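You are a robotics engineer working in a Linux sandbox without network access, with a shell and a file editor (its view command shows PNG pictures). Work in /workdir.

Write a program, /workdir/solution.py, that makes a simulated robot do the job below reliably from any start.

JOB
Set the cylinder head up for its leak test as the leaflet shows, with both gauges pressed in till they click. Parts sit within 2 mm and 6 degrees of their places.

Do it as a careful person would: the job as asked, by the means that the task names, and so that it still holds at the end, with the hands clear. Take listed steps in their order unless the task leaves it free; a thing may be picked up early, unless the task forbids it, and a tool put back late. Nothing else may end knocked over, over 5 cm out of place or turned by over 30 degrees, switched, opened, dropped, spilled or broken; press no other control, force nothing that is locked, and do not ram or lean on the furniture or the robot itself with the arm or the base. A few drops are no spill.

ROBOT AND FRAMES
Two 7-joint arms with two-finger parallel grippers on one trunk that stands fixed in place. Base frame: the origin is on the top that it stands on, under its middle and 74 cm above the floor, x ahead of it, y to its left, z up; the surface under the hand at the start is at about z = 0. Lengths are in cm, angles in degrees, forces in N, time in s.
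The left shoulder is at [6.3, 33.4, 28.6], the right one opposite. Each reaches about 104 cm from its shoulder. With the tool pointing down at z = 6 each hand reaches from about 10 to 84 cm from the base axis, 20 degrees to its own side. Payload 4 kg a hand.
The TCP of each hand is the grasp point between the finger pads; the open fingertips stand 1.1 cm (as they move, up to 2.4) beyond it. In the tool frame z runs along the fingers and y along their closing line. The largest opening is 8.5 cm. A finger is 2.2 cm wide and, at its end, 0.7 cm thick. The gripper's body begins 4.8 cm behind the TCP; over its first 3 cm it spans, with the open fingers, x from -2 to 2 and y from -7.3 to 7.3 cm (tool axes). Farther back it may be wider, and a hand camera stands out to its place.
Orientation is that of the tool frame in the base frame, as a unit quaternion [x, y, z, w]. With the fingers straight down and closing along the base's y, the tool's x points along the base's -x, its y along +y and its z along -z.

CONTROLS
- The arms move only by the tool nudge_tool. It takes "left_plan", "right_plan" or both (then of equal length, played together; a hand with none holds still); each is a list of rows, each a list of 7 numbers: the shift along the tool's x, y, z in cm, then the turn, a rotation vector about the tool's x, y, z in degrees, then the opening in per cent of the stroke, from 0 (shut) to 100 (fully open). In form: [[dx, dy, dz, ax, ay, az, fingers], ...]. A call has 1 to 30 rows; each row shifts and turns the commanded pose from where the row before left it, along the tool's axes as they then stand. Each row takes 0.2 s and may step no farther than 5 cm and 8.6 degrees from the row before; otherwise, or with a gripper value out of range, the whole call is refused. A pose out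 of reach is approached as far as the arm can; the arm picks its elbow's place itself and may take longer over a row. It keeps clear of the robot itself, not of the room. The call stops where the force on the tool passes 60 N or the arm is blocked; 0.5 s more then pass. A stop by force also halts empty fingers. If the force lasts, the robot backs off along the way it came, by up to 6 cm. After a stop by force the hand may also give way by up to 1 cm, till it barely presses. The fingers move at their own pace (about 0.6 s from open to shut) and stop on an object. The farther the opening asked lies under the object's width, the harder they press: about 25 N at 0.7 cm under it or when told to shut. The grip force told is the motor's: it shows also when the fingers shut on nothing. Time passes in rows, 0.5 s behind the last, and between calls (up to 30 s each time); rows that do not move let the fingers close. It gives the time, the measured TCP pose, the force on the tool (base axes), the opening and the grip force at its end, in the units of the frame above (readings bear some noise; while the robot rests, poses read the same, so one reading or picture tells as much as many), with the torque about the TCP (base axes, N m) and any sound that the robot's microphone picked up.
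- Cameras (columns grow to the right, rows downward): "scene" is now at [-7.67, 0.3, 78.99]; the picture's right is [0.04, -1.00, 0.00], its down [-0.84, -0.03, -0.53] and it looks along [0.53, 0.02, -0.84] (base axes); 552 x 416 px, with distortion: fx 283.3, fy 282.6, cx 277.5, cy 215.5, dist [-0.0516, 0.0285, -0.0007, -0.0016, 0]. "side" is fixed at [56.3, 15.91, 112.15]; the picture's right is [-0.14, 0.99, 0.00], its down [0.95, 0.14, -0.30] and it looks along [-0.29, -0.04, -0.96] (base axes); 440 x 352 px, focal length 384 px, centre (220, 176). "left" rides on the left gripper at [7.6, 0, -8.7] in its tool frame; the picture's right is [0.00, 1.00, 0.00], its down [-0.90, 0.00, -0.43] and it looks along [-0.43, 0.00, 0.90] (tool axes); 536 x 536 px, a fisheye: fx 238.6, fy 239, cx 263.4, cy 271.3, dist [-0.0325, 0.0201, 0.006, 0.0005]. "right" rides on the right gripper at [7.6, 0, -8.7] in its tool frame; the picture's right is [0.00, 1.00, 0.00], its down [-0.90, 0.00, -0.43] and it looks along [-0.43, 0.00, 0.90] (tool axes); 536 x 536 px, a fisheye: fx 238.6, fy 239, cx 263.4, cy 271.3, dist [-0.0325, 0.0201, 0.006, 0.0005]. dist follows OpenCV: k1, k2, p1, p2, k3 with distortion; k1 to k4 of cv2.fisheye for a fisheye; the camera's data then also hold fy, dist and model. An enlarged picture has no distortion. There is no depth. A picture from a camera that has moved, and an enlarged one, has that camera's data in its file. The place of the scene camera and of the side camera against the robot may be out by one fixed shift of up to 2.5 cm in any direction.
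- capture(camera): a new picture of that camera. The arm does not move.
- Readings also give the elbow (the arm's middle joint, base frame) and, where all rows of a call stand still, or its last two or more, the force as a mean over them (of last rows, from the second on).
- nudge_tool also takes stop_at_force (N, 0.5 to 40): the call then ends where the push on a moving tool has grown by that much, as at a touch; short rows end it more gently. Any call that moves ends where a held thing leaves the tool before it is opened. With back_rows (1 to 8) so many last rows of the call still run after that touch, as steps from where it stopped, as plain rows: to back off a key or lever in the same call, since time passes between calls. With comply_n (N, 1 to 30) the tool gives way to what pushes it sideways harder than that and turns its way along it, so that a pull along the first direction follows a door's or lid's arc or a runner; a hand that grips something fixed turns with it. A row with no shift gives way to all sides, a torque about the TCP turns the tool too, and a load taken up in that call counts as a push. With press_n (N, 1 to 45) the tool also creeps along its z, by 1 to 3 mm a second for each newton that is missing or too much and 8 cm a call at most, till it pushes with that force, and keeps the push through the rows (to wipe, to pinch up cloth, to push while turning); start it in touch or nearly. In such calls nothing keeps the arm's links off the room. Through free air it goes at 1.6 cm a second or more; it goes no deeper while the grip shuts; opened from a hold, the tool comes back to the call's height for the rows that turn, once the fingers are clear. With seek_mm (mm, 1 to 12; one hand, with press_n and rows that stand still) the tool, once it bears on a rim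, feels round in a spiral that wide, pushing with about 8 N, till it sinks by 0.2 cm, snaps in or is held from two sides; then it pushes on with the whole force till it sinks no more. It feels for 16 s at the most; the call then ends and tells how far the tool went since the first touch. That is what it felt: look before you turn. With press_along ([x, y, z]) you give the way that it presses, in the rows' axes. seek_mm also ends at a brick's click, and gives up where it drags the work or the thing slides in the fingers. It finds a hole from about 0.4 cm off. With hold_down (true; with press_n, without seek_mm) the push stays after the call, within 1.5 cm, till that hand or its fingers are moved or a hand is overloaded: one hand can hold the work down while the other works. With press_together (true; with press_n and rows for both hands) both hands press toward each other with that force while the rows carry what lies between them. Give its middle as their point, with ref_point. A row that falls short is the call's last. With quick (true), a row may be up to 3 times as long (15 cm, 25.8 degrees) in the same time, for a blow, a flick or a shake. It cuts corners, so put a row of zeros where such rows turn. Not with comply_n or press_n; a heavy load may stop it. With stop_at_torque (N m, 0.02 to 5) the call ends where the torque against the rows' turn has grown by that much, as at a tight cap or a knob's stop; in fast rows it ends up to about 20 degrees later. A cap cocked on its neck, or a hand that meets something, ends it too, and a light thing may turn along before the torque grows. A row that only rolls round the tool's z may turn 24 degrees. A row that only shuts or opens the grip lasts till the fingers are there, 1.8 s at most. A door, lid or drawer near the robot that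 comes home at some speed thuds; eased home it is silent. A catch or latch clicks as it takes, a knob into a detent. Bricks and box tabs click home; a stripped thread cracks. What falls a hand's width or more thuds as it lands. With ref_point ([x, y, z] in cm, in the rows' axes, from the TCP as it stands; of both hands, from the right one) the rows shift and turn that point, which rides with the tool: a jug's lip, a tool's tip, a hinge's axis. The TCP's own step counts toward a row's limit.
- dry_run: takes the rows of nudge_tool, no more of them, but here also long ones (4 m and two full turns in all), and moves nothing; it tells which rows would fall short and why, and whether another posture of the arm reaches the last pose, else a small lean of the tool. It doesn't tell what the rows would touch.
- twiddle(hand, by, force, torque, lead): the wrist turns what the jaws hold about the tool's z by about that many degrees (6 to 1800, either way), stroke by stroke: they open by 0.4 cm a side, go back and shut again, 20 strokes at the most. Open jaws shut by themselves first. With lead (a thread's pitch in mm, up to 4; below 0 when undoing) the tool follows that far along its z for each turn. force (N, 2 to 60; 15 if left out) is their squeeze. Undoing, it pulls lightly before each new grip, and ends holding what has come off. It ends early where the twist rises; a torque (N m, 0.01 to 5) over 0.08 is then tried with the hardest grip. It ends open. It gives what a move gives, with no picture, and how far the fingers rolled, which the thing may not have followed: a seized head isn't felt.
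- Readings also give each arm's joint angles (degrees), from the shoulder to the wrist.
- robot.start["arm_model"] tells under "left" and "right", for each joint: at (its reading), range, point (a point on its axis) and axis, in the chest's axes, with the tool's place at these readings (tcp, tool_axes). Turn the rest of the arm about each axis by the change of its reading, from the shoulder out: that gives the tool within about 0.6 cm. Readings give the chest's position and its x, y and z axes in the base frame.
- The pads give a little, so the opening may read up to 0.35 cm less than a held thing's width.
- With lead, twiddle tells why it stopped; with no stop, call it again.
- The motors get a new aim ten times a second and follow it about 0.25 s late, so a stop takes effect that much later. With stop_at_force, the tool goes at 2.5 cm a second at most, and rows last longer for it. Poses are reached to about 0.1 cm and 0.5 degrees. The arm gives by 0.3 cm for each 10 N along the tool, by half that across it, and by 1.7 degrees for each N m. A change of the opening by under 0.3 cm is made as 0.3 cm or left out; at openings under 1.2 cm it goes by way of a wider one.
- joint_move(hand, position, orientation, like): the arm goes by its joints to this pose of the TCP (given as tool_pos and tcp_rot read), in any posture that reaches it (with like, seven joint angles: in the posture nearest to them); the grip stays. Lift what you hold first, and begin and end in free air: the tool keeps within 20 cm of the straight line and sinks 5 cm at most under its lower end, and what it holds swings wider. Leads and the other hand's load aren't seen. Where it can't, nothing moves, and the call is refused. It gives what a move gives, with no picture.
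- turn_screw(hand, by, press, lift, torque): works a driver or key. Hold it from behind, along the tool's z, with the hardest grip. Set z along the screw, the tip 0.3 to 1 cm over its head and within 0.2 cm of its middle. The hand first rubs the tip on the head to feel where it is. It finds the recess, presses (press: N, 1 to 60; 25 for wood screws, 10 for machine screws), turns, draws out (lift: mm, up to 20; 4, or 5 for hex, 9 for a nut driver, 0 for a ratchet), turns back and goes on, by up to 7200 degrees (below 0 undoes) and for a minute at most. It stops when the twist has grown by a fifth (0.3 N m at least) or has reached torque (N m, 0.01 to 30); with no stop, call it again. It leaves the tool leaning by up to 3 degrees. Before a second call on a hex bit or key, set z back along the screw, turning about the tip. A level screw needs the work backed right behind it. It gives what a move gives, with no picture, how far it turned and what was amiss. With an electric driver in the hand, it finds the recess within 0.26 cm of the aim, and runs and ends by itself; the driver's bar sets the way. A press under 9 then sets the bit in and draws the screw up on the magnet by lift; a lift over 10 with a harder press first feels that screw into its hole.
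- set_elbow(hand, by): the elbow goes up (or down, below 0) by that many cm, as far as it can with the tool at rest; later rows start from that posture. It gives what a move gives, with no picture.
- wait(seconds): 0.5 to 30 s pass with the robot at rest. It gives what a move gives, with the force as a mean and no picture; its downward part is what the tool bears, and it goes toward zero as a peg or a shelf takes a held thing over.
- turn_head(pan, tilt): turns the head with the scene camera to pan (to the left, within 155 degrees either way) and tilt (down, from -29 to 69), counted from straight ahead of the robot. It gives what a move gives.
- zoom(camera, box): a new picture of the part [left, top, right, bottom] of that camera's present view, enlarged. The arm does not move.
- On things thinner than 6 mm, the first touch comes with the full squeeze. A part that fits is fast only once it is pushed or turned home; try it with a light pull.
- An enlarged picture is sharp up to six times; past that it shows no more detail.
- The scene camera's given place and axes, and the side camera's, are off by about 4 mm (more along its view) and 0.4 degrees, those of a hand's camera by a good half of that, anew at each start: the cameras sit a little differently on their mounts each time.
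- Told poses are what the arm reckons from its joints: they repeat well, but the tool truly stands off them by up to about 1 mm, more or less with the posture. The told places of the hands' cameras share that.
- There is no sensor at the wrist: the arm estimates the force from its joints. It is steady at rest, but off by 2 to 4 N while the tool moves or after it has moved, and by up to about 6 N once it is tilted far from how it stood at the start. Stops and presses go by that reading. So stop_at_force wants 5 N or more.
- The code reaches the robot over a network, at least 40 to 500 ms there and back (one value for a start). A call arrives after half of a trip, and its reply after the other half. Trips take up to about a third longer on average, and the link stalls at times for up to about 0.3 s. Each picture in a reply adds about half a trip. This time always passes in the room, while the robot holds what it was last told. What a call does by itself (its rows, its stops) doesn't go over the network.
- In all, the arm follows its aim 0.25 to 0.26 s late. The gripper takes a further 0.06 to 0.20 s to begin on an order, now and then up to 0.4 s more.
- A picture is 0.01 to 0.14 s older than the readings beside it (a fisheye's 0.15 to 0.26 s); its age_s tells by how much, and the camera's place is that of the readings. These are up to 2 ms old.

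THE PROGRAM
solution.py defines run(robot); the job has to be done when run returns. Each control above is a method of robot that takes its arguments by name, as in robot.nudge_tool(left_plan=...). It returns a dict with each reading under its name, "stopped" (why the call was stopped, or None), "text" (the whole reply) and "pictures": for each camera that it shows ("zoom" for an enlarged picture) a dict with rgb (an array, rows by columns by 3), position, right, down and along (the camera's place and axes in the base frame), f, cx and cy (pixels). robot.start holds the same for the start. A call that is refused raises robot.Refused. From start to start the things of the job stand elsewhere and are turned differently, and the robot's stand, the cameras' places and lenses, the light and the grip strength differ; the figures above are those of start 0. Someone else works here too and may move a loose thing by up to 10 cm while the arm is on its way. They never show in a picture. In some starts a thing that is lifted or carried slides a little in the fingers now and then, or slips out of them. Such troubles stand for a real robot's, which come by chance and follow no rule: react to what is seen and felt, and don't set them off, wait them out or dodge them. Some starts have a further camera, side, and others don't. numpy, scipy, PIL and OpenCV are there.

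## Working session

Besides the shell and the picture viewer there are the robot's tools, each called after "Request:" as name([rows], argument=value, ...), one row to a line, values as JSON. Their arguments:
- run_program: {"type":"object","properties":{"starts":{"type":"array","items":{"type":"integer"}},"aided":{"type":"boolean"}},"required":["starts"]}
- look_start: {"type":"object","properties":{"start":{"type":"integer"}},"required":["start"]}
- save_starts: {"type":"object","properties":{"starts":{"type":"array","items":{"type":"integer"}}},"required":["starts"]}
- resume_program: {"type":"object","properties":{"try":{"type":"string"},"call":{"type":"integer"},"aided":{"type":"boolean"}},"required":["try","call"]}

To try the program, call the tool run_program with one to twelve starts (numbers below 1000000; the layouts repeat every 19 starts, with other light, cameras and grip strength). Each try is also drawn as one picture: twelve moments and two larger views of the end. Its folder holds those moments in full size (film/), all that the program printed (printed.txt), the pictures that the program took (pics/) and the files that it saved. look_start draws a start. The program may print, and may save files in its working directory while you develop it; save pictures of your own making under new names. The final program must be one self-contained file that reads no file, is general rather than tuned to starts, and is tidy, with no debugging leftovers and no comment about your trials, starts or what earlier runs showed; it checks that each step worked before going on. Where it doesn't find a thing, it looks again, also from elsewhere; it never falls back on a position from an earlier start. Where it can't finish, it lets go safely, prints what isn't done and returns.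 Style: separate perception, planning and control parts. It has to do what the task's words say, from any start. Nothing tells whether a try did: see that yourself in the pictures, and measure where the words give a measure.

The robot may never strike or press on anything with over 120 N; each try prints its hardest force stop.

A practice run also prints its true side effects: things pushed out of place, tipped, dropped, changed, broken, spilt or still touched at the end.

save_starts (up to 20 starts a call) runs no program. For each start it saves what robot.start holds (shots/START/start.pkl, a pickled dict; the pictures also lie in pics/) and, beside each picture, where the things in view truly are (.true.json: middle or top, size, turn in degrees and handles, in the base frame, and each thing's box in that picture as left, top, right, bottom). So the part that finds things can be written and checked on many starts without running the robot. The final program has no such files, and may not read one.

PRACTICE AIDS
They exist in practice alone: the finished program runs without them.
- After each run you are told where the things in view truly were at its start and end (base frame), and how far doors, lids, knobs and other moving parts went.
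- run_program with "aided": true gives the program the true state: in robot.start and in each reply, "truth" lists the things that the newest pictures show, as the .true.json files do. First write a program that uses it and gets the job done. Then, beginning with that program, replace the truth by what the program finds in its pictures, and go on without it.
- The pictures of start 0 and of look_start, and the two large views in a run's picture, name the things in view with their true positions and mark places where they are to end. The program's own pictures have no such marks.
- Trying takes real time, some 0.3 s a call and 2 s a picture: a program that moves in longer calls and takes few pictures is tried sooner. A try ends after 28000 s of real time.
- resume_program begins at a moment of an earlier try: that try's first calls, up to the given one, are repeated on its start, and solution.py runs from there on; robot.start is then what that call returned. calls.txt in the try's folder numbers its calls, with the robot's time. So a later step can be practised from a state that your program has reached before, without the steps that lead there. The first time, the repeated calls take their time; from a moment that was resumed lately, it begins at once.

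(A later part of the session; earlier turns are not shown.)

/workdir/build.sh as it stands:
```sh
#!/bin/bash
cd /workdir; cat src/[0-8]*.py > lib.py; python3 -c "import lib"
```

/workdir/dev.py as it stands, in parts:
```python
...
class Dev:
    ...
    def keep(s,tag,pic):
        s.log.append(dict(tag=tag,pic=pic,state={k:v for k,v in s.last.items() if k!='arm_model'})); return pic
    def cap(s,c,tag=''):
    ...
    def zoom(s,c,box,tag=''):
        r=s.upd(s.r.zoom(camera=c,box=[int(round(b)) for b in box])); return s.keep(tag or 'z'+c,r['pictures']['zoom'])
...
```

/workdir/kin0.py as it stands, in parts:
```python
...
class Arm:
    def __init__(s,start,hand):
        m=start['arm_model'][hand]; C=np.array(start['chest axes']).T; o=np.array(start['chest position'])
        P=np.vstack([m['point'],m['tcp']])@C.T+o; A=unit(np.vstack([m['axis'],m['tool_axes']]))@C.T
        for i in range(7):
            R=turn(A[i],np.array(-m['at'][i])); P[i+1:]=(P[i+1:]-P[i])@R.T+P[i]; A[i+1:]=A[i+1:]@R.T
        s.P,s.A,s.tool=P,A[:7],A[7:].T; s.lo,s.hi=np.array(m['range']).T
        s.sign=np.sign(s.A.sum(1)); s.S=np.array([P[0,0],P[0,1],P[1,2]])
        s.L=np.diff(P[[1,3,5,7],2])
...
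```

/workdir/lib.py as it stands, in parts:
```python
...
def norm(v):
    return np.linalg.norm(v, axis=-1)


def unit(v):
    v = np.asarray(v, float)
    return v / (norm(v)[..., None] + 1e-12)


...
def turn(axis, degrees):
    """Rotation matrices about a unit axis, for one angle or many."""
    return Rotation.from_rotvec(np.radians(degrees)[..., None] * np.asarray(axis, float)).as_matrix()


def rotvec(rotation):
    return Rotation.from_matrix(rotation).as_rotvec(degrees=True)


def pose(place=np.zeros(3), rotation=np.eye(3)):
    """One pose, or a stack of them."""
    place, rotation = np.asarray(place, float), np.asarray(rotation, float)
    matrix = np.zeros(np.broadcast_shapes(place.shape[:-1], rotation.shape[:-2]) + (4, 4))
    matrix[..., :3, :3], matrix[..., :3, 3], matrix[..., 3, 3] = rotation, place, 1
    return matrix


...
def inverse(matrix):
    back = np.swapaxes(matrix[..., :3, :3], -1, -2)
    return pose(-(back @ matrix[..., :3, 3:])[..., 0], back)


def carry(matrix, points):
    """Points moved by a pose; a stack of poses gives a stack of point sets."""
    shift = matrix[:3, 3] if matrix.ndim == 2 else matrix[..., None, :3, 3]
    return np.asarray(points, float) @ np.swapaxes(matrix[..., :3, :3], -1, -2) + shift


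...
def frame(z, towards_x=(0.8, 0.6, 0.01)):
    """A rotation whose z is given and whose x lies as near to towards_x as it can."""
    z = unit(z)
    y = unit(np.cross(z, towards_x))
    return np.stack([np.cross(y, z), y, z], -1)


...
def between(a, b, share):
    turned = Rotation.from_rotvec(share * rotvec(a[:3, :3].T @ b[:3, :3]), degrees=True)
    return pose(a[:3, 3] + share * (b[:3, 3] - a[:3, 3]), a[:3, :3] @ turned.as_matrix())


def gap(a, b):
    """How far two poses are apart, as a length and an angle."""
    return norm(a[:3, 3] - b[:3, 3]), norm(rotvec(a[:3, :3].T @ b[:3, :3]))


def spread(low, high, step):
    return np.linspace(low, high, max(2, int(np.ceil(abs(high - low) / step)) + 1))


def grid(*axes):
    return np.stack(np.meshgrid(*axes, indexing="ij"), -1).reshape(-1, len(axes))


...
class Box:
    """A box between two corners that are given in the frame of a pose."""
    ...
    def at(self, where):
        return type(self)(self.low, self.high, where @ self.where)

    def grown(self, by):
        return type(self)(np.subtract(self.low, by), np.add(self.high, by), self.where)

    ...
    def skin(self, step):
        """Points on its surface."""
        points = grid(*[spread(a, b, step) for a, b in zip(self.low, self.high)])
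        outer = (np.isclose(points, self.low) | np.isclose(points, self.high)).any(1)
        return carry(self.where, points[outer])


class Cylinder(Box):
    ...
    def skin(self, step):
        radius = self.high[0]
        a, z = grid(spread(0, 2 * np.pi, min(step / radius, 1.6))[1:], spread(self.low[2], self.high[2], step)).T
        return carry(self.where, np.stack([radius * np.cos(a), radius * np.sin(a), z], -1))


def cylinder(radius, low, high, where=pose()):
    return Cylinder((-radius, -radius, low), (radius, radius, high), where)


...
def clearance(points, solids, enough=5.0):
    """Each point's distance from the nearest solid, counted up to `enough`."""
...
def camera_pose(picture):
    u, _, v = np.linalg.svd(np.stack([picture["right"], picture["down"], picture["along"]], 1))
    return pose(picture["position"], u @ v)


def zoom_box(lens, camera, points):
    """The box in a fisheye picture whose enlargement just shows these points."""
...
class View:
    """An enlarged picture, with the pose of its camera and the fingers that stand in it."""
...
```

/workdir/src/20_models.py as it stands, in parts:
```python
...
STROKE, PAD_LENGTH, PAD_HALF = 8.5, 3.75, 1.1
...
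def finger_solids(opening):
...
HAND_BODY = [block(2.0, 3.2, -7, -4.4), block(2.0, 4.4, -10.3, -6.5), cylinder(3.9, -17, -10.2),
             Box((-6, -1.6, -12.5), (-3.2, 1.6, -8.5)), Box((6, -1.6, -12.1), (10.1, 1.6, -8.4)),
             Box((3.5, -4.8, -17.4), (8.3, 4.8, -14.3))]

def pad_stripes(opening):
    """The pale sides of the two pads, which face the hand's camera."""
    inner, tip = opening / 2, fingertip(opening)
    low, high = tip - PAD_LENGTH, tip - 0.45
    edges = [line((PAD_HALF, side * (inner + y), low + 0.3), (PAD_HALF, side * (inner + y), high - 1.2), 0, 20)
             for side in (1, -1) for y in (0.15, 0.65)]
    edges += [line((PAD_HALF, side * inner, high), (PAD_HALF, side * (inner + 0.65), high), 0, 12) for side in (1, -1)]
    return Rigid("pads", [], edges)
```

```bash
cd /workdir; python3 - <<'EOF'
s=open('src/20_models.py').read()
s=s[:s.index('def pad_stripes')].rstrip()+'\n\n'
open('src/20_models.py','w').write(s)
EOF
cat > src/50_arms.py <<'EOF'

# =============================================================================
# Planning: arm postures and free paths
# =============================================================================

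HANDS = ("left", "right")
FREE_AIR = 1.8                      # the least gap that a move by the joints keeps
MAST = cylinder(4.5, 0, 85, pose((0, 0, 0), turn(Y, -4)))
WALL = Box((78, -200, -50), (120, 200, 200))
TABLE = Box((-200, -200, -50), (200, 200, 0))


def other(hand):
    return HANDS[hand == "left"]


def hand_points(opening, step):
    """Points on the hand's surface, closer together on the fingers than on the body."""
    fingers = [solid.skin(step * (1 if i % 4 < 2 else 2)) for i, solid in enumerate(finger_solids(opening))]
    return np.vstack(fingers + [solid.skin(max(3 * step, 2.0)) for solid in HAND_BODY])


def skin_of(shape, step):
    return np.vstack([solid.skin(step) for solid in shape.solids])


def euler_zyz(rotation):
    """Both sets of z-y-z angles of a stack of rotations."""
    first = np.stack([np.arctan2(rotation[..., 1, 2], rotation[..., 0, 2]),
                      np.arccos(np.clip(rotation[..., 2, 2], -1, 1)),
                      np.arctan2(rotation[..., 2, 1], -rotation[..., 2, 0])], -1)
    return first, first * (1, -1, 1) + (np.pi, 0, np.pi)


class Arm:
    """One arm's kinematics, and its links as balls along the lines between its joints."""

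    SWIVELS = np.radians(np.arange(-105, 106, 15))
    LINKS = ((1, 3, 5.8), (3, 5, 5.2), (5, 6, 4.6))     # from joint, to joint, radius

    def __init__(self, start, hand):
        model, chest = start["arm_model"][hand], pose(start["chest position"], np.transpose(start["chest axes"]))
        points = carry(chest, np.vstack([model["point"], model["tcp"]]))
        axes = unit(np.vstack([model["axis"], model["tool_axes"]])) @ chest[:3, :3].T
        for i, reading in enumerate(model["at"]):
            back = turn(axes[i], -reading)
            points[i + 1:] = (points[i + 1:] - points[i]) @ back.T + points[i]
            axes[i + 1:] = axes[i + 1:] @ back.T
        self.points, self.axes, self.tool_axes = points, axes[:7], axes[7:].T
        self.low, self.high = np.transpose(model["range"])
        self.shoulder = np.array([*points[0, :2], points[1, 2]])
        self.lengths = np.diff(points[[1, 3, 5, 7], 2])
        self.column = cylinder(4.9, 0, self.shoulder[2] + 4, pose(self.shoulder * (1, 1, 0)))

    def chain(self, postures):
        """The joints' places and the tool's pose for each of a stack of postures."""
        postures = np.atleast_2d(postures)
        rotation, places = np.eye(3), [np.tile(self.points[0], (len(postures), 1))]
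        for i in range(7):
            rotation = rotation @ turn(self.axes[i], postures[:, i])
            places.append(places[-1] + rotation @ (self.points[i + 1] - self.points[i]))
        return np.stack(places, 1), pose(places[-1], rotation @ self.tool_axes)

    def reaches(self, tools):
        span = norm(tools[..., :3, 3] - self.lengths[2] * tools[..., :3, 2] - self.shoulder)
        return (span > 26.0) & (span < 71.5)

    def postures(self, tools):
        """The postures (K x N x 7) that pass through N nearby tool poses inside the joints' ranges."""
        if not self.reaches(tools).all():
            return np.zeros((0, len(tools), 7))
        upper, fore, last = self.lengths
        to_wrist = tools[:, :3, 3] - last * tools[:, :3, 2] - self.shoulder
        span, way = norm(to_wrist)[:, None], unit(to_wrist)
        bend = np.arccos((span ** 2 - upper ** 2 - fore ** 2) / (2 * upper * fore))
        along = (upper ** 2 - fore ** 2 + span ** 2) / (2 * span)
        up, swivel = unit(Z - way[:, 2:] * way), self.SWIVELS[:, None, None]
        out = np.cos(swivel) * up + np.sin(swivel) * np.cross(way, up)
        elbow = along * way + np.sqrt(upper ** 2 - along ** 2) * out
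        upper_axes = frame(elbow, to_wrist - elbow)
        wrist = np.swapaxes(upper_axes @ turn(Y, np.degrees(bend[:, 0])), -1, -2) @ tools[:, :3, :3] @ self.tool_axes.T
        bend = np.broadcast_to(bend, elbow.shape[:2] + (1,))
        angles = np.vstack([np.concatenate([a, bend, b], -1) for a in euler_zyz(upper_axes) for b in euler_zyz(wrist)])
        angles = (np.degrees(angles) * np.sign(self.axes.sum(1)) + 180) % 360 - 180
        inside = (self.room(angles) > (9, 6, 9, 1, 9, 5, 9)).all((1, 2))
        return angles[inside & (np.abs(np.diff(angles, axis=1)) < 50).all((1, 2))]

    def room(self, postures):
        return np.minimum(postures - self.low, self.high - postures)

    def exact(self, posture, tool):
        """The posture near a rough one that puts the tool just at a pose."""
        for _ in range(6):
            tools = self.chain(np.vstack([posture, posture + 0.01 * np.eye(7)]))[1]
            error = np.hstack([tools[:, :3, 3] - tool[:3, 3], 0.3 * rotvec(tools[:, :3, :3] @ tool[:3, :3].T)])
            slope = (error[1:] - error[0]).T / 0.01
            posture = posture - slope.T @ np.linalg.solve(slope @ slope.T + 1e-4 * np.eye(6), error[0])
        return posture

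    def link_gaps(self, postures, solids):
        """The gap between the links and the nearest solid in each posture."""
        joints, share = self.chain(postures)[0], np.linspace(0, 1, 9)[:, None, None]
        gaps = [clearance(joints[:, a] + share * (joints[:, b] - joints[:, a]), solids, 14).min(0) - radius
                for a, b, radius in self.LINKS]
        own = clearance(joints[:, 5:7], [self.column], 14).min(1) - 5.2
        return np.min(gaps + [own, clearance(joints[:, [3, 5]], solids, 14).min(1) - 7], 0)

    def solids(self, posture, opening):
        joints, tools = self.chain(posture)
        links = [cylinder(radius + 1.5, -5, norm(joints[0, b] - joints[0, a]) + 5,
                          pose(joints[0, a], frame(joints[0, b] - joints[0, a]))) for a, b, radius in self.LINKS]
        return links + [self.column] + [solid.grown(1.5).at(tools[0]) for solid in HAND_BODY + finger_solids(opening)]


class Space:
    """Where one arm may go, with the points of its hand and of what that holds."""

    def __init__(self, arm, posture, solids, points):
        self.arm, self.posture, self.solids, self.points = arm, np.array(posture), solids, points

    def gaps(self, tools, points=None, enough=4.0):
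        points = self.points if points is None else points
        return clearance(carry(tools, points), self.solids + [self.arm.column], enough).min(-1)

    def best_postures(self, tools, since=None):
        """The clear postures through these tool poses, the handiest first, with their costs."""
        postures = self.arm.postures(np.array(tools))
        if not len(postures):
            return postures, np.zeros(0)
        flat = postures.reshape(-1, 7)
        gaps = self.arm.link_gaps(flat, self.solids).reshape(len(postures), -1).min(1)
        elbows = self.arm.chain(postures[:, 0])[0][:, 3, 2]
        travel = np.abs(postures[:, 0] - (self.posture if since is None else since))
        cramp = np.maximum(np.array([30, 20, 30, 8, 30, 20, 30]) - self.arm.room(postures).min(1), 0).sum(1)
        costs = (0.004 * travel.max(1) + 0.001 * travel.sum(1) + 0.03 * cramp + 0.2 * np.maximum(5 - gaps, 0)
                 + 0.03 * np.maximum(62 - elbows, 0) + 0.003 * np.abs(np.diff(postures, axis=1)).sum((1, 2)))
        order = [i for i in np.argsort(costs) if gaps[i] > 1.0]
        return postures[order], costs[order]

    def margins(self, postures):
        tools = self.arm.chain(postures)[1]
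        return np.minimum(self.gaps(tools), self.arm.link_gaps(postures, self.solids) + 1.0)

    def is_free(self, start, end, least):
        """Whether the straight way by the joints keeps clear, the more so the farther from its ends."""
        share = spread(0, 1, 2.5 / max(np.abs(end - start).max(), 2.5))[:, None]
        postures = start + share * (end - start)
        wanted = np.minimum(least + 0.03 * np.abs(end - start).max() * np.minimum(share, 1 - share)[:, 0], 3.0)
        return all((self.margins(postures[i::4]) > wanted[i::4]).all() for i in (2, 0, 1, 3) if len(postures) > i)

    def path(self, goal):
        """Postures that lead to a goal by straight, free ways; None where none is found."""
        least = min(FREE_AIR, 0.8 * self.margins(np.array([self.posture, goal])).min())
        if least < 0.2:
            return None
        if self.is_free(self.posture, goal, least):
            return self.straightened([self.posture, goal])
        random, trees = np.random.default_rng(0), [[[self.posture]], [[goal]]]
        for attempt in range(300):
            via = self.posture + random.uniform(-0.1, 1.1) * (goal - self.posture)
            via = np.clip(via + random.normal(size=7) * (12 + attempt / 5), self.arm.low + 10, self.arm.high - 10)
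            if self.margins(via[None])[0] < 3:
                continue
            ways = []
            for tree in trees:
                nearest = sorted(tree, key=lambda way: len(way) * 30 + np.abs(way[-1] - via).max())[:3]
                way = next((way + [via] for way in nearest if self.is_free(way[-1], via, least)), None)
                if way:
                    tree.append(way)
                    ways.append(way)
            if len(ways) == 2:
                return self.straightened(ways[0] + ways[1][-2::-1])
        return None

    def straightened(self, way):
        """The way's later postures, with more between where the tool would swing wide or dip."""
        result = []
        for start, end in zip(way, way[1:]):
            share = np.linspace(0, 1, 13)[:, None]
            places = self.arm.chain(start + share * (end - start))[1][:, :3, 3]
            wide = norm(places - places[0] - share * (places[-1] - places[0])).max() > 15
            if wide or places[:, 2].min() < places[[0, -1], 2].min() - 3.5:
                result += self.straightened([start, (start + end) / 2, end])
            else:
                result.append(end)
        return result


def look_poses(space, mount, target, way, distance, roll=None):
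    """Tool poses and postures from which the camera sees a target along about that way, the best first."""
    found = []
    for lean, further in ((0, 0), (10, 0), (0, 6), (20, 3), (30, 8)):
        for about in np.arange(0, 360, 60 if lean else 360):
            along = frame(way) @ turn(Z, about) @ turn(X, lean) @ Z
            rolls = np.arange(0, 360, 30.0)
            rotations = frame(along, -X) @ turn(Z, rolls)
            tools = pose(target - (distance + further) * along - rotations @ mount[:3, 3], rotations)
            for tool, turned, free in zip(tools, rolls, space.gaps(tools) > 3):
                off = 0 if roll is None else abs((turned - roll + 180) % 360 - 180)
                postures, costs = space.best_postures([tool]) if free and off < 50 else ([], [])
                if len(costs):
                    found.append((costs[0] + 0.02 * off, tool, postures[0, 0]))
        if len(found) > 1:
            break
    return [entry[1:] for entry in sorted(found, key=lambda entry: entry[0])]

EOF
cat > src/70_robot.py <<'EOF'

# =============================================================================
# Control: the robot's hands and cameras
# =============================================================================

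class Trouble(Exception):
    """A step did not work; the job looks again and goes on from what it finds."""


class Body:
    """The robot's controls in terms of poses, with its newest readings."""

    def __init__(self, robot):
        self.robot, self.readings = robot, dict(robot.start)
        self.arms = {hand: Arm(robot.start, hand) for hand in HANDS}
        pictures = robot.start["pictures"]
        self.lenses = {hand: pictures.get(hand) or robot.capture(camera=hand)["pictures"][hand] for hand in HANDS}
        self.told_mount = {hand: inverse(self.tool(hand)) @ camera_pose(self.lenses[hand]) for hand in HANDS}
        self.mount = dict(self.told_mount)
        self.asked = {hand: min(self.opening(hand), STROKE) for hand in HANDS}

    def call(self, control, **arguments):
        reply = getattr(self.robot, control)(**arguments)
        self.readings.update(reply)
        return reply

    def tool(self, hand):
        return pose(self.readings[hand + "_tool_pos"], Rotation.from_quat(self.readings[hand + "_tcp_rot"]).as_matrix())

    def posture(self, hand):
        return np.array(self.readings[hand + "_joint angles"])

    def opening(self, hand):
        return self.readings[hand + "_opening"]

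    def force(self, hand):
        return np.array(self.readings[hand + "_ft_force"])

    def rows(self, hand, tools, step):
        """The rows that take the tool in straight lines through these poses."""
        rows, last = [], self.tool(hand)
        for start, end in zip([last] + tools, tools):
            length, turned = gap(start, end)
            count = int(max(length / step, turned / min(8.0, 4 * step))) + 1
            for i in range(count):
                now = between(start, end, (i + 1) / count)
                move, last = inverse(last) @ now, now
                rows.append([*move[:3, 3].tolist(), *rotvec(move[:3, :3]).tolist(), 100 * self.asked[hand] / STROKE])
        return rows

    def nudge(self, hand, rows, **options):
        try:
            return self.call("nudge_tool", **{hand + "_plan": rows}, **options)
        except self.robot.Refused as refusal:
            raise Trouble(f"a move was refused: {refusal}") from refusal

    def slide(self, hand, *tools, step=1.5, **options):
        """Moves in straight lines; tells why it was stopped, if it was."""
        rows = self.rows(hand, list(tools), step)
        for first in range(0, len(rows), 30):
            stopped = self.nudge(hand, rows[first:first + 30], **options)["stopped"]
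            if stopped:
                return stopped
        return None

    def set_opening(self, hand, width):
        self.asked[hand] = float(np.clip(width, 0, STROKE))
        self.nudge(hand, [[0, 0, 0, 0, 0, 0, 100 * self.asked[hand] / STROKE]])

    def swing(self, hand, space, tool, posture):
        """Goes to a pose by the joints along a free path; tells whether it got there."""
        arm = self.arms[hand]
        way = space.path(arm.exact(posture, tool))
        for posture in way or ():
            goal = tool if posture is way[-1] else arm.chain(posture)[1][0]
            try:
                reply = self.call("joint_move", hand=hand, position=goal[:3, 3].tolist(), like=posture.tolist(),
                                  orientation=Rotation.from_matrix(goal[:3, :3]).as_quat().tolist())
            except self.robot.Refused:
                return False
            if reply["stopped"]:
                raise Trouble(f"the {hand} arm was stopped: {reply['stopped']}")
        return way is not None

    def view(self, hand, points):
        """An enlarged picture of some points from that hand's camera."""
        box = zoom_box(self.lenses[hand], self.tool(hand) @ self.mount[hand], np.asarray(points))
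        picture = self.robot.zoom(camera=hand, box=box)["pictures"]["zoom"]
        tool = camera_pose(picture) @ inverse(self.told_mount[hand])
        view = View(picture, tool @ self.mount[hand],
                    [solid.grown(0.06).at(tool) for solid in finger_solids(self.opening(hand)) + HAND_BODY[:1]])
        view.tool = tool
        return view

EOF
./build.sh
cat > solution.py <<'EOF'
import sys,os,time,pickle
sys.path.insert(0,'/workdir')
from lib import *
def run(robot):
    t0=time.time(); b=Body(robot); log=dict(start={k:v for k,v in robot.start.items() if k!='pictures'},views=[],mount=b.told_mount); T=[]
    def note(tr):
        for t in tr or ():
            t={k:t[k] for k in('name','centre','yaw','tilt')}
            if t not in T: T.append(t)
    note(robot.start['truth'])
    keep=[Box((12,-60,0),(75,70,12)),Box((40,-30,0),(75,50,28))]
    def space(h): return Space(b.arms[h],b.posture(h),keep+[TABLE,WALL,MAST]+b.arms[other(h)].solids(b.posture(other(h)),8.5),hand_points(8.5,1.0))
    def look(h,target,way,dist,half,tag,roll=None):
        target=np.array(target,float); t=time.time()
        for tool,q in look_poses(space(h),b.mount[h],target,unit(way),dist,roll)[:4]:
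            t1=time.time()
            if b.swing(h,space(h),tool,q): break
            print('swing failed')
        else: print('no look',tag); return
        v=b.view(h,target+grid([-half,half],[-half,half],[0])@b.tool(h)[:3,:3].T)
        note(robot.capture(camera=h)['truth'] if tag.startswith('over') else None)
        log['views'].append(dict(tag=tag,hand=h,pic=v.picture,tool=v.tool,opening=b.opening(h)))
        print(tag,h,b.posture(h),b.readings['time'],round(t1-t,2),round(time.time()-t1,1),v.f)
    def park(h):
        s=1 if h=='left' else -1; sp=space(h)
        for tool,q in look_poses(sp,b.mount[h],np.array([30.,s*45,0]),-Z,46,0):
            if b.swing(h,space(h),tool,q): return
    def get(n): return np.array([t for t in T if t['name']==n][0]['centre'])
    for h in HANDS[::-1]: look(h,[33,30 if h=='left' else -28,0],-Z,48,33,'over',0)
    park('right')
    look('left',[35,5,0],-Z,48,33,'overmid',0)
    H=get('test head')+[0,0,5.3]
    keep[:]=[Box((12,-60,0),(75,70,10.6)),Box((H[0]+16,H[1]-24,0),(75,H[1]+35,10)),Box((H[0]+20,H[1]-24,0),(75,H[1]+35,20)),Box((H[0]+24,H[1]-24,0),(75,H[1]+35,27))]
    for h,name in(('left','valve board'),('right','gauge board')):
        for way,roll in(((0,0,-1),-60),((0.35,0,-1),0),((0,0,-1),60),((-.2,0,-1),0)):
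            look(h,H,way,23,14,'head',roll)
        try: C=get(name)*[1,1,0]
        except IndexError: C=H*[1,1,0]+([1.5,29,0] if h=='left' else [4,-31,0])
        for way in((0,0,-1),(.4,.1,-1),(0,.45,-1),(-.4,0,-1),(0,-.45,-1)):
            look(h,C,way,34,21 if h=='left' else 24,name)
        park(h)
    log['truth']=T
    pickle.dump(log,open('log.pkl','wb')); print('total',time.time()-t0)
EOF
```

```text
(no output)
```

Request:
run_program(starts=[12], aided=true)

```text
start 12: the program ran to its end; ended at 94 s after 49 calls; force stops 0; side effects: none; picture: runs/007_start12/film.png
truly, at the start (base frame, cm): intake valve middle [20.9, 41.5, 4.8], turned -90.0 degrees; intake valve middle [26.9, 36.3, 4.8], turned -90.0 degrees; intake valve middle [13.6, 31.8, 0.9], turned -108.0 degrees; intake valve middle [30.4, 26.6, 3.4], turned -142.0 degrees; exhaust valve middle [24.7, 47.6, 0.8], turned 55.0 degrees; exhaust valve middle [13.7, 38.1, 0.8], turned 28.0 degrees; exhaust valve middle [26.8, 31.1, 4.8], turned -90.0 degrees; exhaust valve middle [20.8, 25.9, 4.8], turned -90.0 degrees; deck dowel middle [20.7, -18.7, 1.7], turned -93.0 degrees; deck dowel middle [22.1, -11.5, 1.3], turned 57.0 degrees; test plate middle [31.2, -29.2, 3.7], turned -93.0 degrees; vacuum gauge middle [20.1, -29.7, 2.7], turned -93.0 degrees; vacuum gauge middle [19.7, -37.1, 2.7], turned -93.0 degrees; gauge board middle [27.2, -29.0, 0.7], turned -93.0 degrees; valve board middle [23.9, 33.7, 1.7], turned -90.0 degrees
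truly, at the end (base frame, cm): intake valve middle [20.9, 41.5, 4.8], turned -90.0 degrees; intake valve middle [26.9, 36.3, 4.8], turned -90.0 degrees; intake valve middle [13.6, 31.8, 0.9], turned -108.0 degrees; intake valve middle [30.4, 26.6, 3.4], turned -142.0 degrees; exhaust valve middle [24.7, 47.6, 0.8], turned 55.0 degrees; exhaust valve middle [13.7, 38.1, 0.8], turned 28.0 degrees; exhaust valve middle [26.8, 31.1, 4.8], turned -90.0 degrees; exhaust valve middle [20.8, 25.9, 4.8], turned -90.0 degrees; deck dowel middle [20.7, -18.7, 1.7], turned -93.0 degrees; deck dowel middle [22.1, -11.5, 1.3], turned 57.0 degrees; test plate middle [31.2, -29.2, 3.7], turned -93.0 degrees; vacuum gauge middle [20.1, -29.7, 2.7], turned -93.0 degrees; vacuum gauge middle [19.7, -37.1, 2.7], turned -93.0 degrees; valve board middle [23.9, 33.7, 1.7], turned -90.0 degrees; gauge board middle [27.2, -29.0, 0.7], turned -93.0 degrees; leak test leaflet middle [51.0, 13.9, 13.3], turned -94.0 degrees
over right [123.1 -29.   78.6  87.3  28.9  98.  138.2] 1.6 0.02 1.6 243.4
over left [-118.4  -35.   -72.2   84.7  -34.3  104.7 -140.1] 5.5 0.03 2.0 243.4
overmid left [  7.8  28.4 -54.6  64.4  22.9  97.6 124. ] 22.1 0.04 4.2 243.4
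head left [ 43.3   2.5  -3.5 115.5   0.3  62.1  72.9] 25.9 0.03 1.4 281.7
head left [ 69.4   2.1  -3.2 116.1  22.   57.6  96.2] 28.1 0.04 1.1 280.3
head left [ 11.5  37.7 -79.1  97.5  37.9  77.5 142.5] 32.5 0.04 1.5 280.4
head left [  3.4  32.2 -57.3  94.8  17.7  73.6 116.3] 34.9 0.03 1.1 281.5
valve board left [-2.420e+01 -1.220e+01  7.000e-01  1.276e+02  1.000e-01  6.440e+01
  1.148e+02] 38.7 0.09 1.3 274.8
valve board left [-1.940e+01 -2.740e+01 -1.000e-01  1.357e+02 -4.000e-01  5.930e+01
  1.400e+02] 41.0 0.1 1.0 276.2
valve board left [ 12.9  20.6 -43.2 112.1  27.6  76.5 141. ] 44.2 0.07 1.1 276.2
valve board left [-13.5  17.7  -1.8 103.8   5.   80.   99.7] 47.4 0.08 1.3 276.2
valve board left [-67.    7.7   0.5 123.1  -9.5  72.  102.4] 51.0 0.11 1.5 276.2
head right [ 31.   42.6 -66.4  80.3  38.9  81.8 143. ] 64.8 0.03 2.5 280.3
head right [ 44.3  19.9 -43.5  99.5  35.5  68.6  80.2] 69.0 0.04 1.4 279.0
head right [ 22.3  17.9 -45.  102.2  13.9  65.7  48.2] 71.7 0.03 1.1 279.0
head right [ 22.1  38.4 -48.5  80.3  18.   78.  110.5] 75.8 0.02 1.2 280.3
gauge board right [ -9.4  -4.   -2.7 120.9  -0.5  62.9 127. ] 79.1 0.07 1.2 244.5
gauge board right [  1.4 -26.9 -10.2 135.8   3.3  54.  138.1] 81.3 0.2 0.9 244.5
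gauge board right [-53.2  10.2   2.6 122.6 -14.8  68.4 123.9] 84.8 0.06 1.2 244.5
gauge board right [-22.3  29.  -28.9  93.   11.7  83.5 110.4] 87.3 0.05 0.9 244.5
gauge board right [  5.9  18.6 -44.3 107.5  28.5  80.5  88.9] 89.6 0.06 1.0 244.5
total 34.475789308547974
```

```bash
cd /workdir && ls . runs src tmp && cat build.sh && cat src/00_head.py src/10_geometry.py src/20_models.py
```

```text
.:
__pycache__
build.sh
dev.py
kin0.py
lib.py
mont.py
pics
runs
shots
showlog.py
solution.py
src
start0
summ.py
tmp

runs:
002_start0
003_start0
005_start0
006_start15
006_start2
007_start12

src:
00_head.py
10_geometry.py
20_models.py
30_vision.py
50_arms.py
70_robot.py

tmp:
a.png
arm.py
b.png
core1.py
fithead.py
fitplate.py
g.py
t1.py
#!/bin/bash
cd /workdir; cat src/[0-8]*.py > lib.py; python3 -c "import lib"
"""Sets the cylinder head up for its leak test.

The leaflet's order is kept: four intake valves, four exhaust valves, two
dowels, the test plate, two gauges.  Each part is found in the hand cameras'
pictures by fitting its outline, gripped, measured again in the hand against
its place, put in with a guarded move and checked in a last picture.

Lengths are in cm, angles in degrees, forces in N.  A pose is a 4 x 4 matrix.
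The file has four parts: geometry and models, perception, planning, control.
"""
import itertools
from dataclasses import dataclass, field

import cv2
import numpy as np
from scipy import ndimage
from scipy.spatial.transform import Rotation


# =============================================================================
# Geometry
# =============================================================================

X, Y, Z = np.eye(3)


def norm(v):
    return np.linalg.norm(v, axis=-1)


def unit(v):
    v = np.asarray(v, float)
    return v / (norm(v)[..., None] + 1e-12)


def angle(a, b):
    return np.degrees(np.arccos(np.clip(np.sum(unit(a) * unit(b), -1), -1, 1)))


def turn(axis, degrees):
    """Rotation matrices about a unit axis, for one angle or many."""
    return Rotation.from_rotvec(np.radians(degrees)[..., None] * np.asarray(axis, float)).as_matrix()


def rotvec(rotation):
    return Rotation.from_matrix(rotation).as_rotvec(degrees=True)


def pose(place=np.zeros(3), rotation=np.eye(3)):
    """One pose, or a stack of them."""
    place, rotation = np.asarray(place, float), np.asarray(rotation, float)
    matrix = np.zeros(np.broadcast_shapes(place.shape[:-1], rotation.shape[:-2]) + (4, 4))
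    matrix[..., :3, :3], matrix[..., :3, 3], matrix[..., 3, 3] = rotation, place, 1
    return matrix


def small_pose(six):
    """The pose for a shift and a rotation vector."""
    return pose(six[..., :3], Rotation.from_rotvec(six[..., 3:], degrees=True).as_matrix())


def inverse(matrix):
    back = np.swapaxes(matrix[..., :3, :3], -1, -2)
    return pose(-(back @ matrix[..., :3, 3:])[..., 0], back)


def carry(matrix, points):
    """Points moved by a pose; a stack of poses gives a stack of point sets."""
    shift = matrix[:3, 3] if matrix.ndim == 2 else matrix[..., None, :3, 3]
    return np.asarray(points, float) @ np.swapaxes(matrix[..., :3, :3], -1, -2) + shift


def shifted(matrix, shift):
    return pose(matrix[..., :3, 3] + shift, matrix[..., :3, :3])


def frame(z, towards_x=(0.8, 0.6, 0.01)):
    """A rotation whose z is given and whose x lies as near to towards_x as it can."""
    z = unit(z)
    y = unit(np.cross(z, towards_x))
    return np.stack([np.cross(y, z), y, z], -1)


def least_turn(start, end):
    """The smallest rotation that takes one direction to another."""
    return turn(unit(np.cross(start, end)), angle(start, end))


def between(a, b, share):
    turned = Rotation.from_rotvec(share * rotvec(a[:3, :3].T @ b[:3, :3]), degrees=True)
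    return pose(a[:3, 3] + share * (b[:3, 3] - a[:3, 3]), a[:3, :3] @ turned.as_matrix())


def gap(a, b):
    """How far two poses are apart, as a length and an angle."""
    return norm(a[:3, 3] - b[:3, 3]), norm(rotvec(a[:3, :3].T @ b[:3, :3]))


def spread(low, high, step):
    return np.linspace(low, high, max(2, int(np.ceil(abs(high - low) / step)) + 1))


def grid(*axes):
    return np.stack(np.meshgrid(*axes, indexing="ij"), -1).reshape(-1, len(axes))


def slab(start, way, low, high):
    """Where a line enters and leaves the space between two bounds."""
    way = np.where(np.abs(way) < 1e-9, 1e-9, way)
    a, b = (low - start) / way, (high - start) / way
    return np.minimum(a, b), np.maximum(a, b)


@dataclass
class Box:
    """A box between two corners that are given in the frame of a pose."""
    low: tuple
    high: tuple
    where: np.ndarray = field(default_factory=pose)

    def at(self, where):
        return type(self)(self.low, self.high, where @ self.where)

    def grown(self, by):
        return type(self)(np.subtract(self.low, by), np.add(self.high, by), self.where)

    def ball(self):
        """The middle and radius of a sphere around it."""
        return carry(self.where, np.add(self.low, self.high) / 2), norm(np.subtract(self.high, self.low)) / 2

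    def excess(self, local):
        return np.maximum(self.low - local, local - self.high)

    def passage(self, start, way):
        enter, leave = slab(start, way, self.low, self.high)
        return enter.max(-1), leave.min(-1)

    def distance(self, points):
        over = self.excess(carry(inverse(self.where), points))
        return norm(np.maximum(over, 0)) + np.minimum(over.max(-1), 0)

    def hides(self, points, eye):
        """Whether the line of sight from the eye to each point passes through it."""
        back = inverse(self.where)
        start = carry(back, eye)
        enter, leave = self.passage(start, carry(back, points) - start)
        return (enter < leave) & (enter < 1) & (leave > 0)

    def skin(self, step):
        """Points on its surface."""
        points = grid(*[spread(a, b, step) for a, b in zip(self.low, self.high)])
        outer = (np.isclose(points, self.low) | np.isclose(points, self.high)).any(1)
        return carry(self.where, points[outer])


class Cylinder(Box):
    """The cylinder along z that fills a box centred on that axis."""

    def excess(self, local):
        z = local[..., 2]
        return np.stack([norm(local[..., :2]) - self.high[0], np.maximum(self.low[2] - z, z - self.high[2])], -1)

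    def passage(self, start, way):
        a = np.sum(way[..., :2] ** 2, -1) + 1e-12
        middle = -np.sum(start[..., :2] * way[..., :2], -1) / a
        half = np.sqrt(np.maximum(middle ** 2 - (np.sum(start[..., :2] ** 2, -1) - self.high[0] ** 2) / a, 0))
        enter, leave = slab(start[..., 2], way[..., 2], self.low[2], self.high[2])
        return np.maximum(enter, middle - half), np.minimum(leave, middle + half)

    def skin(self, step):
        radius = self.high[0]
        a, z = grid(spread(0, 2 * np.pi, min(step / radius, 1.6))[1:], spread(self.low[2], self.high[2], step)).T
        return carry(self.where, np.stack([radius * np.cos(a), radius * np.sin(a), z], -1))


def cylinder(radius, low, high, where=pose()):
    return Cylinder((-radius, -radius, low), (radius, radius, high), where)


def block(half_x, half_y, low, high, where=pose()):
    return Box((-half_x, -half_y, low), (half_x, half_y, high), where)


def clearance(points, solids, enough=5.0):
    """Each point's distance from the nearest solid, counted up to `enough`."""
    flat = points.reshape(-1, 3)
    nearest = np.full(len(flat), float(enough))
    for solid in solids:
        middle, radius = solid.ball()
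        offset = flat - middle
        near = np.flatnonzero(np.einsum("ij,ij->i", offset, offset) < (radius + enough) ** 2)
        nearest[near] = np.minimum(nearest[near], solid.distance(flat[near]))
    return nearest.reshape(points.shape[:-1])


def hidden(points, eye, solids):
    result = np.zeros(points.shape[:-1], bool)
    for solid in solids:
        result |= solid.hides(points, eye)
    return result


# =============================================================================
# Models: the shapes of the job's things and of the robot's hand
# =============================================================================
# A shape has solids, for collisions and for what it hides, and an outline:
# points on its edges, each with a tangent, a polarity (1: brighter to the left
# of the tangent as seen from above, -1: darker, 0: either) and a group.  A shape
# counts as seen only where each of its groups is.

def ring(x, y, z, radius, polarity, count, group=0):
    a = np.linspace(0, 2 * np.pi, count, endpoint=False)
    c, s, one = np.cos(a), np.sin(a), np.ones(count)
    return np.stack([x + radius * c, y + radius * s, z * one, -s, c, 0 * one, polarity * one, group * one], 1)


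def line(a, b, polarity, count, group=0):
    points = np.linspace(a, b, count + 2)[1:-1]
    return np.hstack([points, np.tile([*unit(np.subtract(b, a)), polarity, group], (count, 1))])


def polygon(corners, polarity, step, group=0):
    sides = zip(corners, np.roll(corners, -1, 0))
    return np.vstack([line(a, b, polarity, int(norm(np.subtract(b, a)) / step), group) for a, b in sides])


def rectangle(half_x, half_y, z, polarity, step, group=0):
    return polygon([(half_x * i, half_y * j, z) for i, j in ((1, -1), (1, 1), (-1, 1), (-1, -1))],
                   polarity, step, group)


class Rigid:
    """A shape whose edges are the same from wherever it is seen."""

    def __init__(self, name, solids, edges, covers=(), middle=0.0):
        self.name, self.solids, self.covers, self.middle = name, solids, covers, middle * Z
        self.edges = np.vstack(edges)

    def outline(self, eyes, every=1):
        """Points, tangents, polarity, group and visibility as seen from each eye (N x 1 x 3)."""
        edges = self.edges[::every]
        points = np.broadcast_to(edges[:, :3], (len(eyes), len(edges), 3))
        return points, edges[:, 3:6], edges[:, 6], edges[:, 7], ~hidden(points, eyes, self.covers)


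class Turned:
    """A shape turned about its z, which rises from the end that goes in first.

    rims: (radius, z, slopes of the two faces that meet there, polarity, count, group);
    a slope is the angle of the face's normal above the level.
    flanks: (radius, z, radius, z, count, group), cones whose sides show against the background.
    """

    def __init__(self, name, sections, rims, flanks):
        self.name, self.sections = name, sections
        self.solids = [cylinder(*section) for section in sections]
        self.radius, _, self.length = sections[-1]
        self.covers = [self.solids[-1].grown(-0.14)]
        self.middle = self.length / 2 * Z
        self.rims = np.array([(r, z, low, high, polarity, group, a) for r, z, low, high, polarity, count, group in rims
                              for a in np.linspace(0, 2 * np.pi, count, endpoint=False)])
        self.flanks = np.array([(r, z, (r0 - r1) / (z1 - z0), group, side) for r0, z0, r1, z1, count, group in flanks
                                for side in (1, -1) for r, z in np.linspace((r0, z0), (r1, z1), count)])

    def outline(self, eyes, every=1):
        away, height, bearing = norm(eyes[..., :2]), eyes[..., 2], np.arctan2(eyes[..., 1], eyes[..., 0])

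        r, z, low, high, polarity, rim_group, a = self.rims[::every].T
        c, s, one = np.cos(a + bearing), np.sin(a + bearing), np.ones_like(away)
        rim_points, rim_tangents = np.stack([r * c, r * s, z * one], -1), np.stack([-s, c, 0 * c], -1)
        facing = [np.cos(slope) * (away * np.cos(a) - r) + np.sin(slope) * (height - z) > 0
                  for slope in np.radians([low, high])]

        r, z, taper, flank_group, side = self.flanks[::every].T
        cosine = (r - taper * (height - z)) / (away + 1e-9)
        a = bearing + side * np.arccos(np.clip(cosine, -1, 1))
        c, s = np.cos(a), np.sin(a)
        flank_points = np.stack([r * c, r * s, z * one], -1)
        flank_tangents = np.stack([-taper * c, -taper * s, np.ones_like(c)], -1)

        points = np.concatenate([rim_points, flank_points], 1)
        visible = np.concatenate([facing[0] | facing[1], np.abs(cosine) < 0.9], 1)
        return (points, np.concatenate([rim_tangents, flank_tangents], 1), np.r_[polarity, 0 * r],
                np.r_[rim_group, flank_group], visible & ~hidden(points, eyes, self.covers))


def valve(name, radius):
    return Turned(name, [(0.3, 0, 8.8), (0.75, 7.7, 8.8), (radius, 8.35, 8.8)],
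                  rims=[(radius, 8.78, 0, 90, 0, 40, 1), (radius, 8.52, -45, 0, 0, 24, 1),
                        (0.27, 0.03, -90, -5, 0, 12, 2)],
                  flanks=[(0.29, 0.7, 0.29, 3.4, 12, 2), (0.29, 3.7, 0.29, 6.9, 12, 0)])


INTAKE, EXHAUST = valve("intake valve", 1.6), valve("exhaust valve", 1.35)

DOWEL = Turned("dowel", [(0.58, 0, 2.6)],
               rims=[(0.45, 2.6, 45, 90, 0, 20, 0), (0.58, 2.47, 0, 45, 0, 20, 0),
                     (0.45, 0.0, -90, -45, 0, 20, 0), (0.58, 0.13, -45, 0, 0, 20, 0)],
               flanks=[(0.58, 0.3, 0.58, 2.3, 12, 1)])

GAUGE = Turned("gauge", [(0.48, 0, 1.4), (0.85, 1.4, 2.4), (2.1, 2.4, 4.6)],
               rims=[(1.85, 4.61, 85, 90, 1, 40, 0), (2.08, 4.4, 0, 45, 0, 32, 0),
                     (2.08, 2.6, -45, 0, 0, 32, 1), (0.47, 0.1, -45, 0, 0, 8, 1)],
               flanks=[(2.08, 2.8, 2.08, 4.2, 8, 1), (0.47, 0.2, 0.47, 1.2, 5, 1)])

# The head's frame lies on the table under its middle, x towards the intake side.
DECK, SEAT, GUIDE = 10.6, 10.24, 8.17
SEATS = {shape: [(x, y) for y in (-7.55, -3.45, 3.45, 7.55)] for shape, x in ((INTAKE, 2.05), (EXHAUST, -2.05))}
DOWEL_HOLES = [(4.0, -11.4), (-4.0, 11.4)]
HEAD = Rigid("cylinder head", [block(6.55, 12.6, 0, DECK), block(7.5, 14, 0, 1.6)],
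             [rectangle(6.55, 12.6, DECK, 1, 0.8)]
             + [ring(x, y, SEAT, shape.radius + 0.16, -1, 24, 1) for shape in SEATS for x, y in SEATS[shape]]
             + [ring(0, y, DECK, 4.67, -1, 30, 1) for y in (-5.5, 5.5)], middle=DECK)

# The plate's frame lies in its underside, y along its length.
BOSSES, BOSS_TOP = [(0, -6.2), (0, 6.2)], 2.6
HANDLE = block(2.5, 1.0, 1.0, 4.5)
PLATE = Rigid("test plate",
              [block(5.6, 12.6, 0, 1.0)] + [cylinder(1.05, 1, BOSS_TOP, pose((x, y, 0))) for x, y in BOSSES] + [HANDLE],
              [rectangle(5.6, 12.6, 1.0, 0, 1.0), rectangle(2.47, 0.97, 4.4, -1, 0.5, 1)]
              + [ring(x, y, BOSS_TOP, r, polarity, 30, 2) for x, y in BOSSES for r, polarity in ((1.05, 1), (0.635, -1))]
              + [ring(0, y, 0.08, r, polarity, 30, 3) for y in (-5.5, 5.5) for r, polarity in ((5.12, -1), (4.76, 1))]
              + [ring(x, y, 1.0, 0.645, 0, 12) for x, y in DOWEL_HOLES],
              covers=[HANDLE.grown(-0.15)], middle=1.0)

VALVE_BOARD = Rigid("valve board", [block(6, 10.5, 0, 3.4)], [rectangle(6, 10.5, 3.4, 0, 0.6)], middle=3.4)
VALVE_BOARD_HOLES = [(x, y, 0.4) for x in (-3, 3) for y in (-7.8, -2.6, 2.6, 7.8)]
GAUGE_BOARD = Rigid("gauge board", [block(10.5, 13.5, 0, 1.4)], [rectangle(10.5, 13.5, 1.4, 0, 0.8)], middle=1.4)

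# The leaflet stands like a tent and faces -x.
LEAFLET = Rigid("leaflet",
                [block(0.3, 21, 0, 28.3, pose((x, 0, 0), turn(Y, lean))) for x, lean in ((-9.5, 20), (9.5, -20))],
                [polygon([(-9.6, 21, 0.1), (-9.6, -21, 0.1), (0, -21, 26.5), (0, 21, 26.5)], 0, 1.2)])


@dataclass(eq=False)
class Thing:
    shape: object
    pose: np.ndarray
    score: float = 0.0

    @property
    def middle(self):
        return carry(self.pose, self.shape.middle)

    @property
    def axis(self):
        return self.pose[:3, 2]

    def solids(self):
        return [solid.at(self.pose) for solid in self.shape.solids]


def solids_of(things):
    return [solid for thing in things for solid in thing.solids()]


# The hand, in the tool's frame.
STROKE, PAD_LENGTH, PAD_HALF = 8.5, 3.75, 1.1


def fingertip(opening):
    """How far the fingertips stand beyond the TCP; they swing on links as they open."""
    return np.sqrt(5.71 ** 2 - (opening / 2 - 0.49) ** 2) - 3.28


def finger_solids(opening):
    inner, tip = opening / 2, fingertip(opening)
    knuckle = np.array([0, inner + 2.7, tip - 4.4])
    link = np.array([0, 5.8 + 0.13 * opening, tip - 8.8 - 0.15 * opening]) - knuckle
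    finger = [Box((-PAD_HALF, inner, tip - PAD_LENGTH), (PAD_HALF, inner + 0.7, tip)),
              Box((-0.75, inner + 0.7, tip - PAD_LENGTH), (0.75, inner + 1.35, tip - 0.6)),
              Box((-1.5, inner, tip - 5.5), (1.5, inner + 2.9, tip - PAD_LENGTH + 0.15)),
              block(1.4, 0.8, -0.6, norm(link) + 0.6, pose(knuckle, frame(link, X)))]
    return finger + [solid.at(pose(rotation=turn(Z, 180))) for solid in finger]


HAND_BODY = [block(2.0, 3.2, -7, -4.4), block(2.0, 4.4, -10.3, -6.5), cylinder(3.9, -17, -10.2),
             Box((-6, -1.6, -12.5), (-3.2, 1.6, -8.5)), Box((6, -1.6, -12.1), (10.1, 1.6, -8.4)),
             Box((3.5, -4.8, -17.4), (8.3, 4.8, -14.3))]
```

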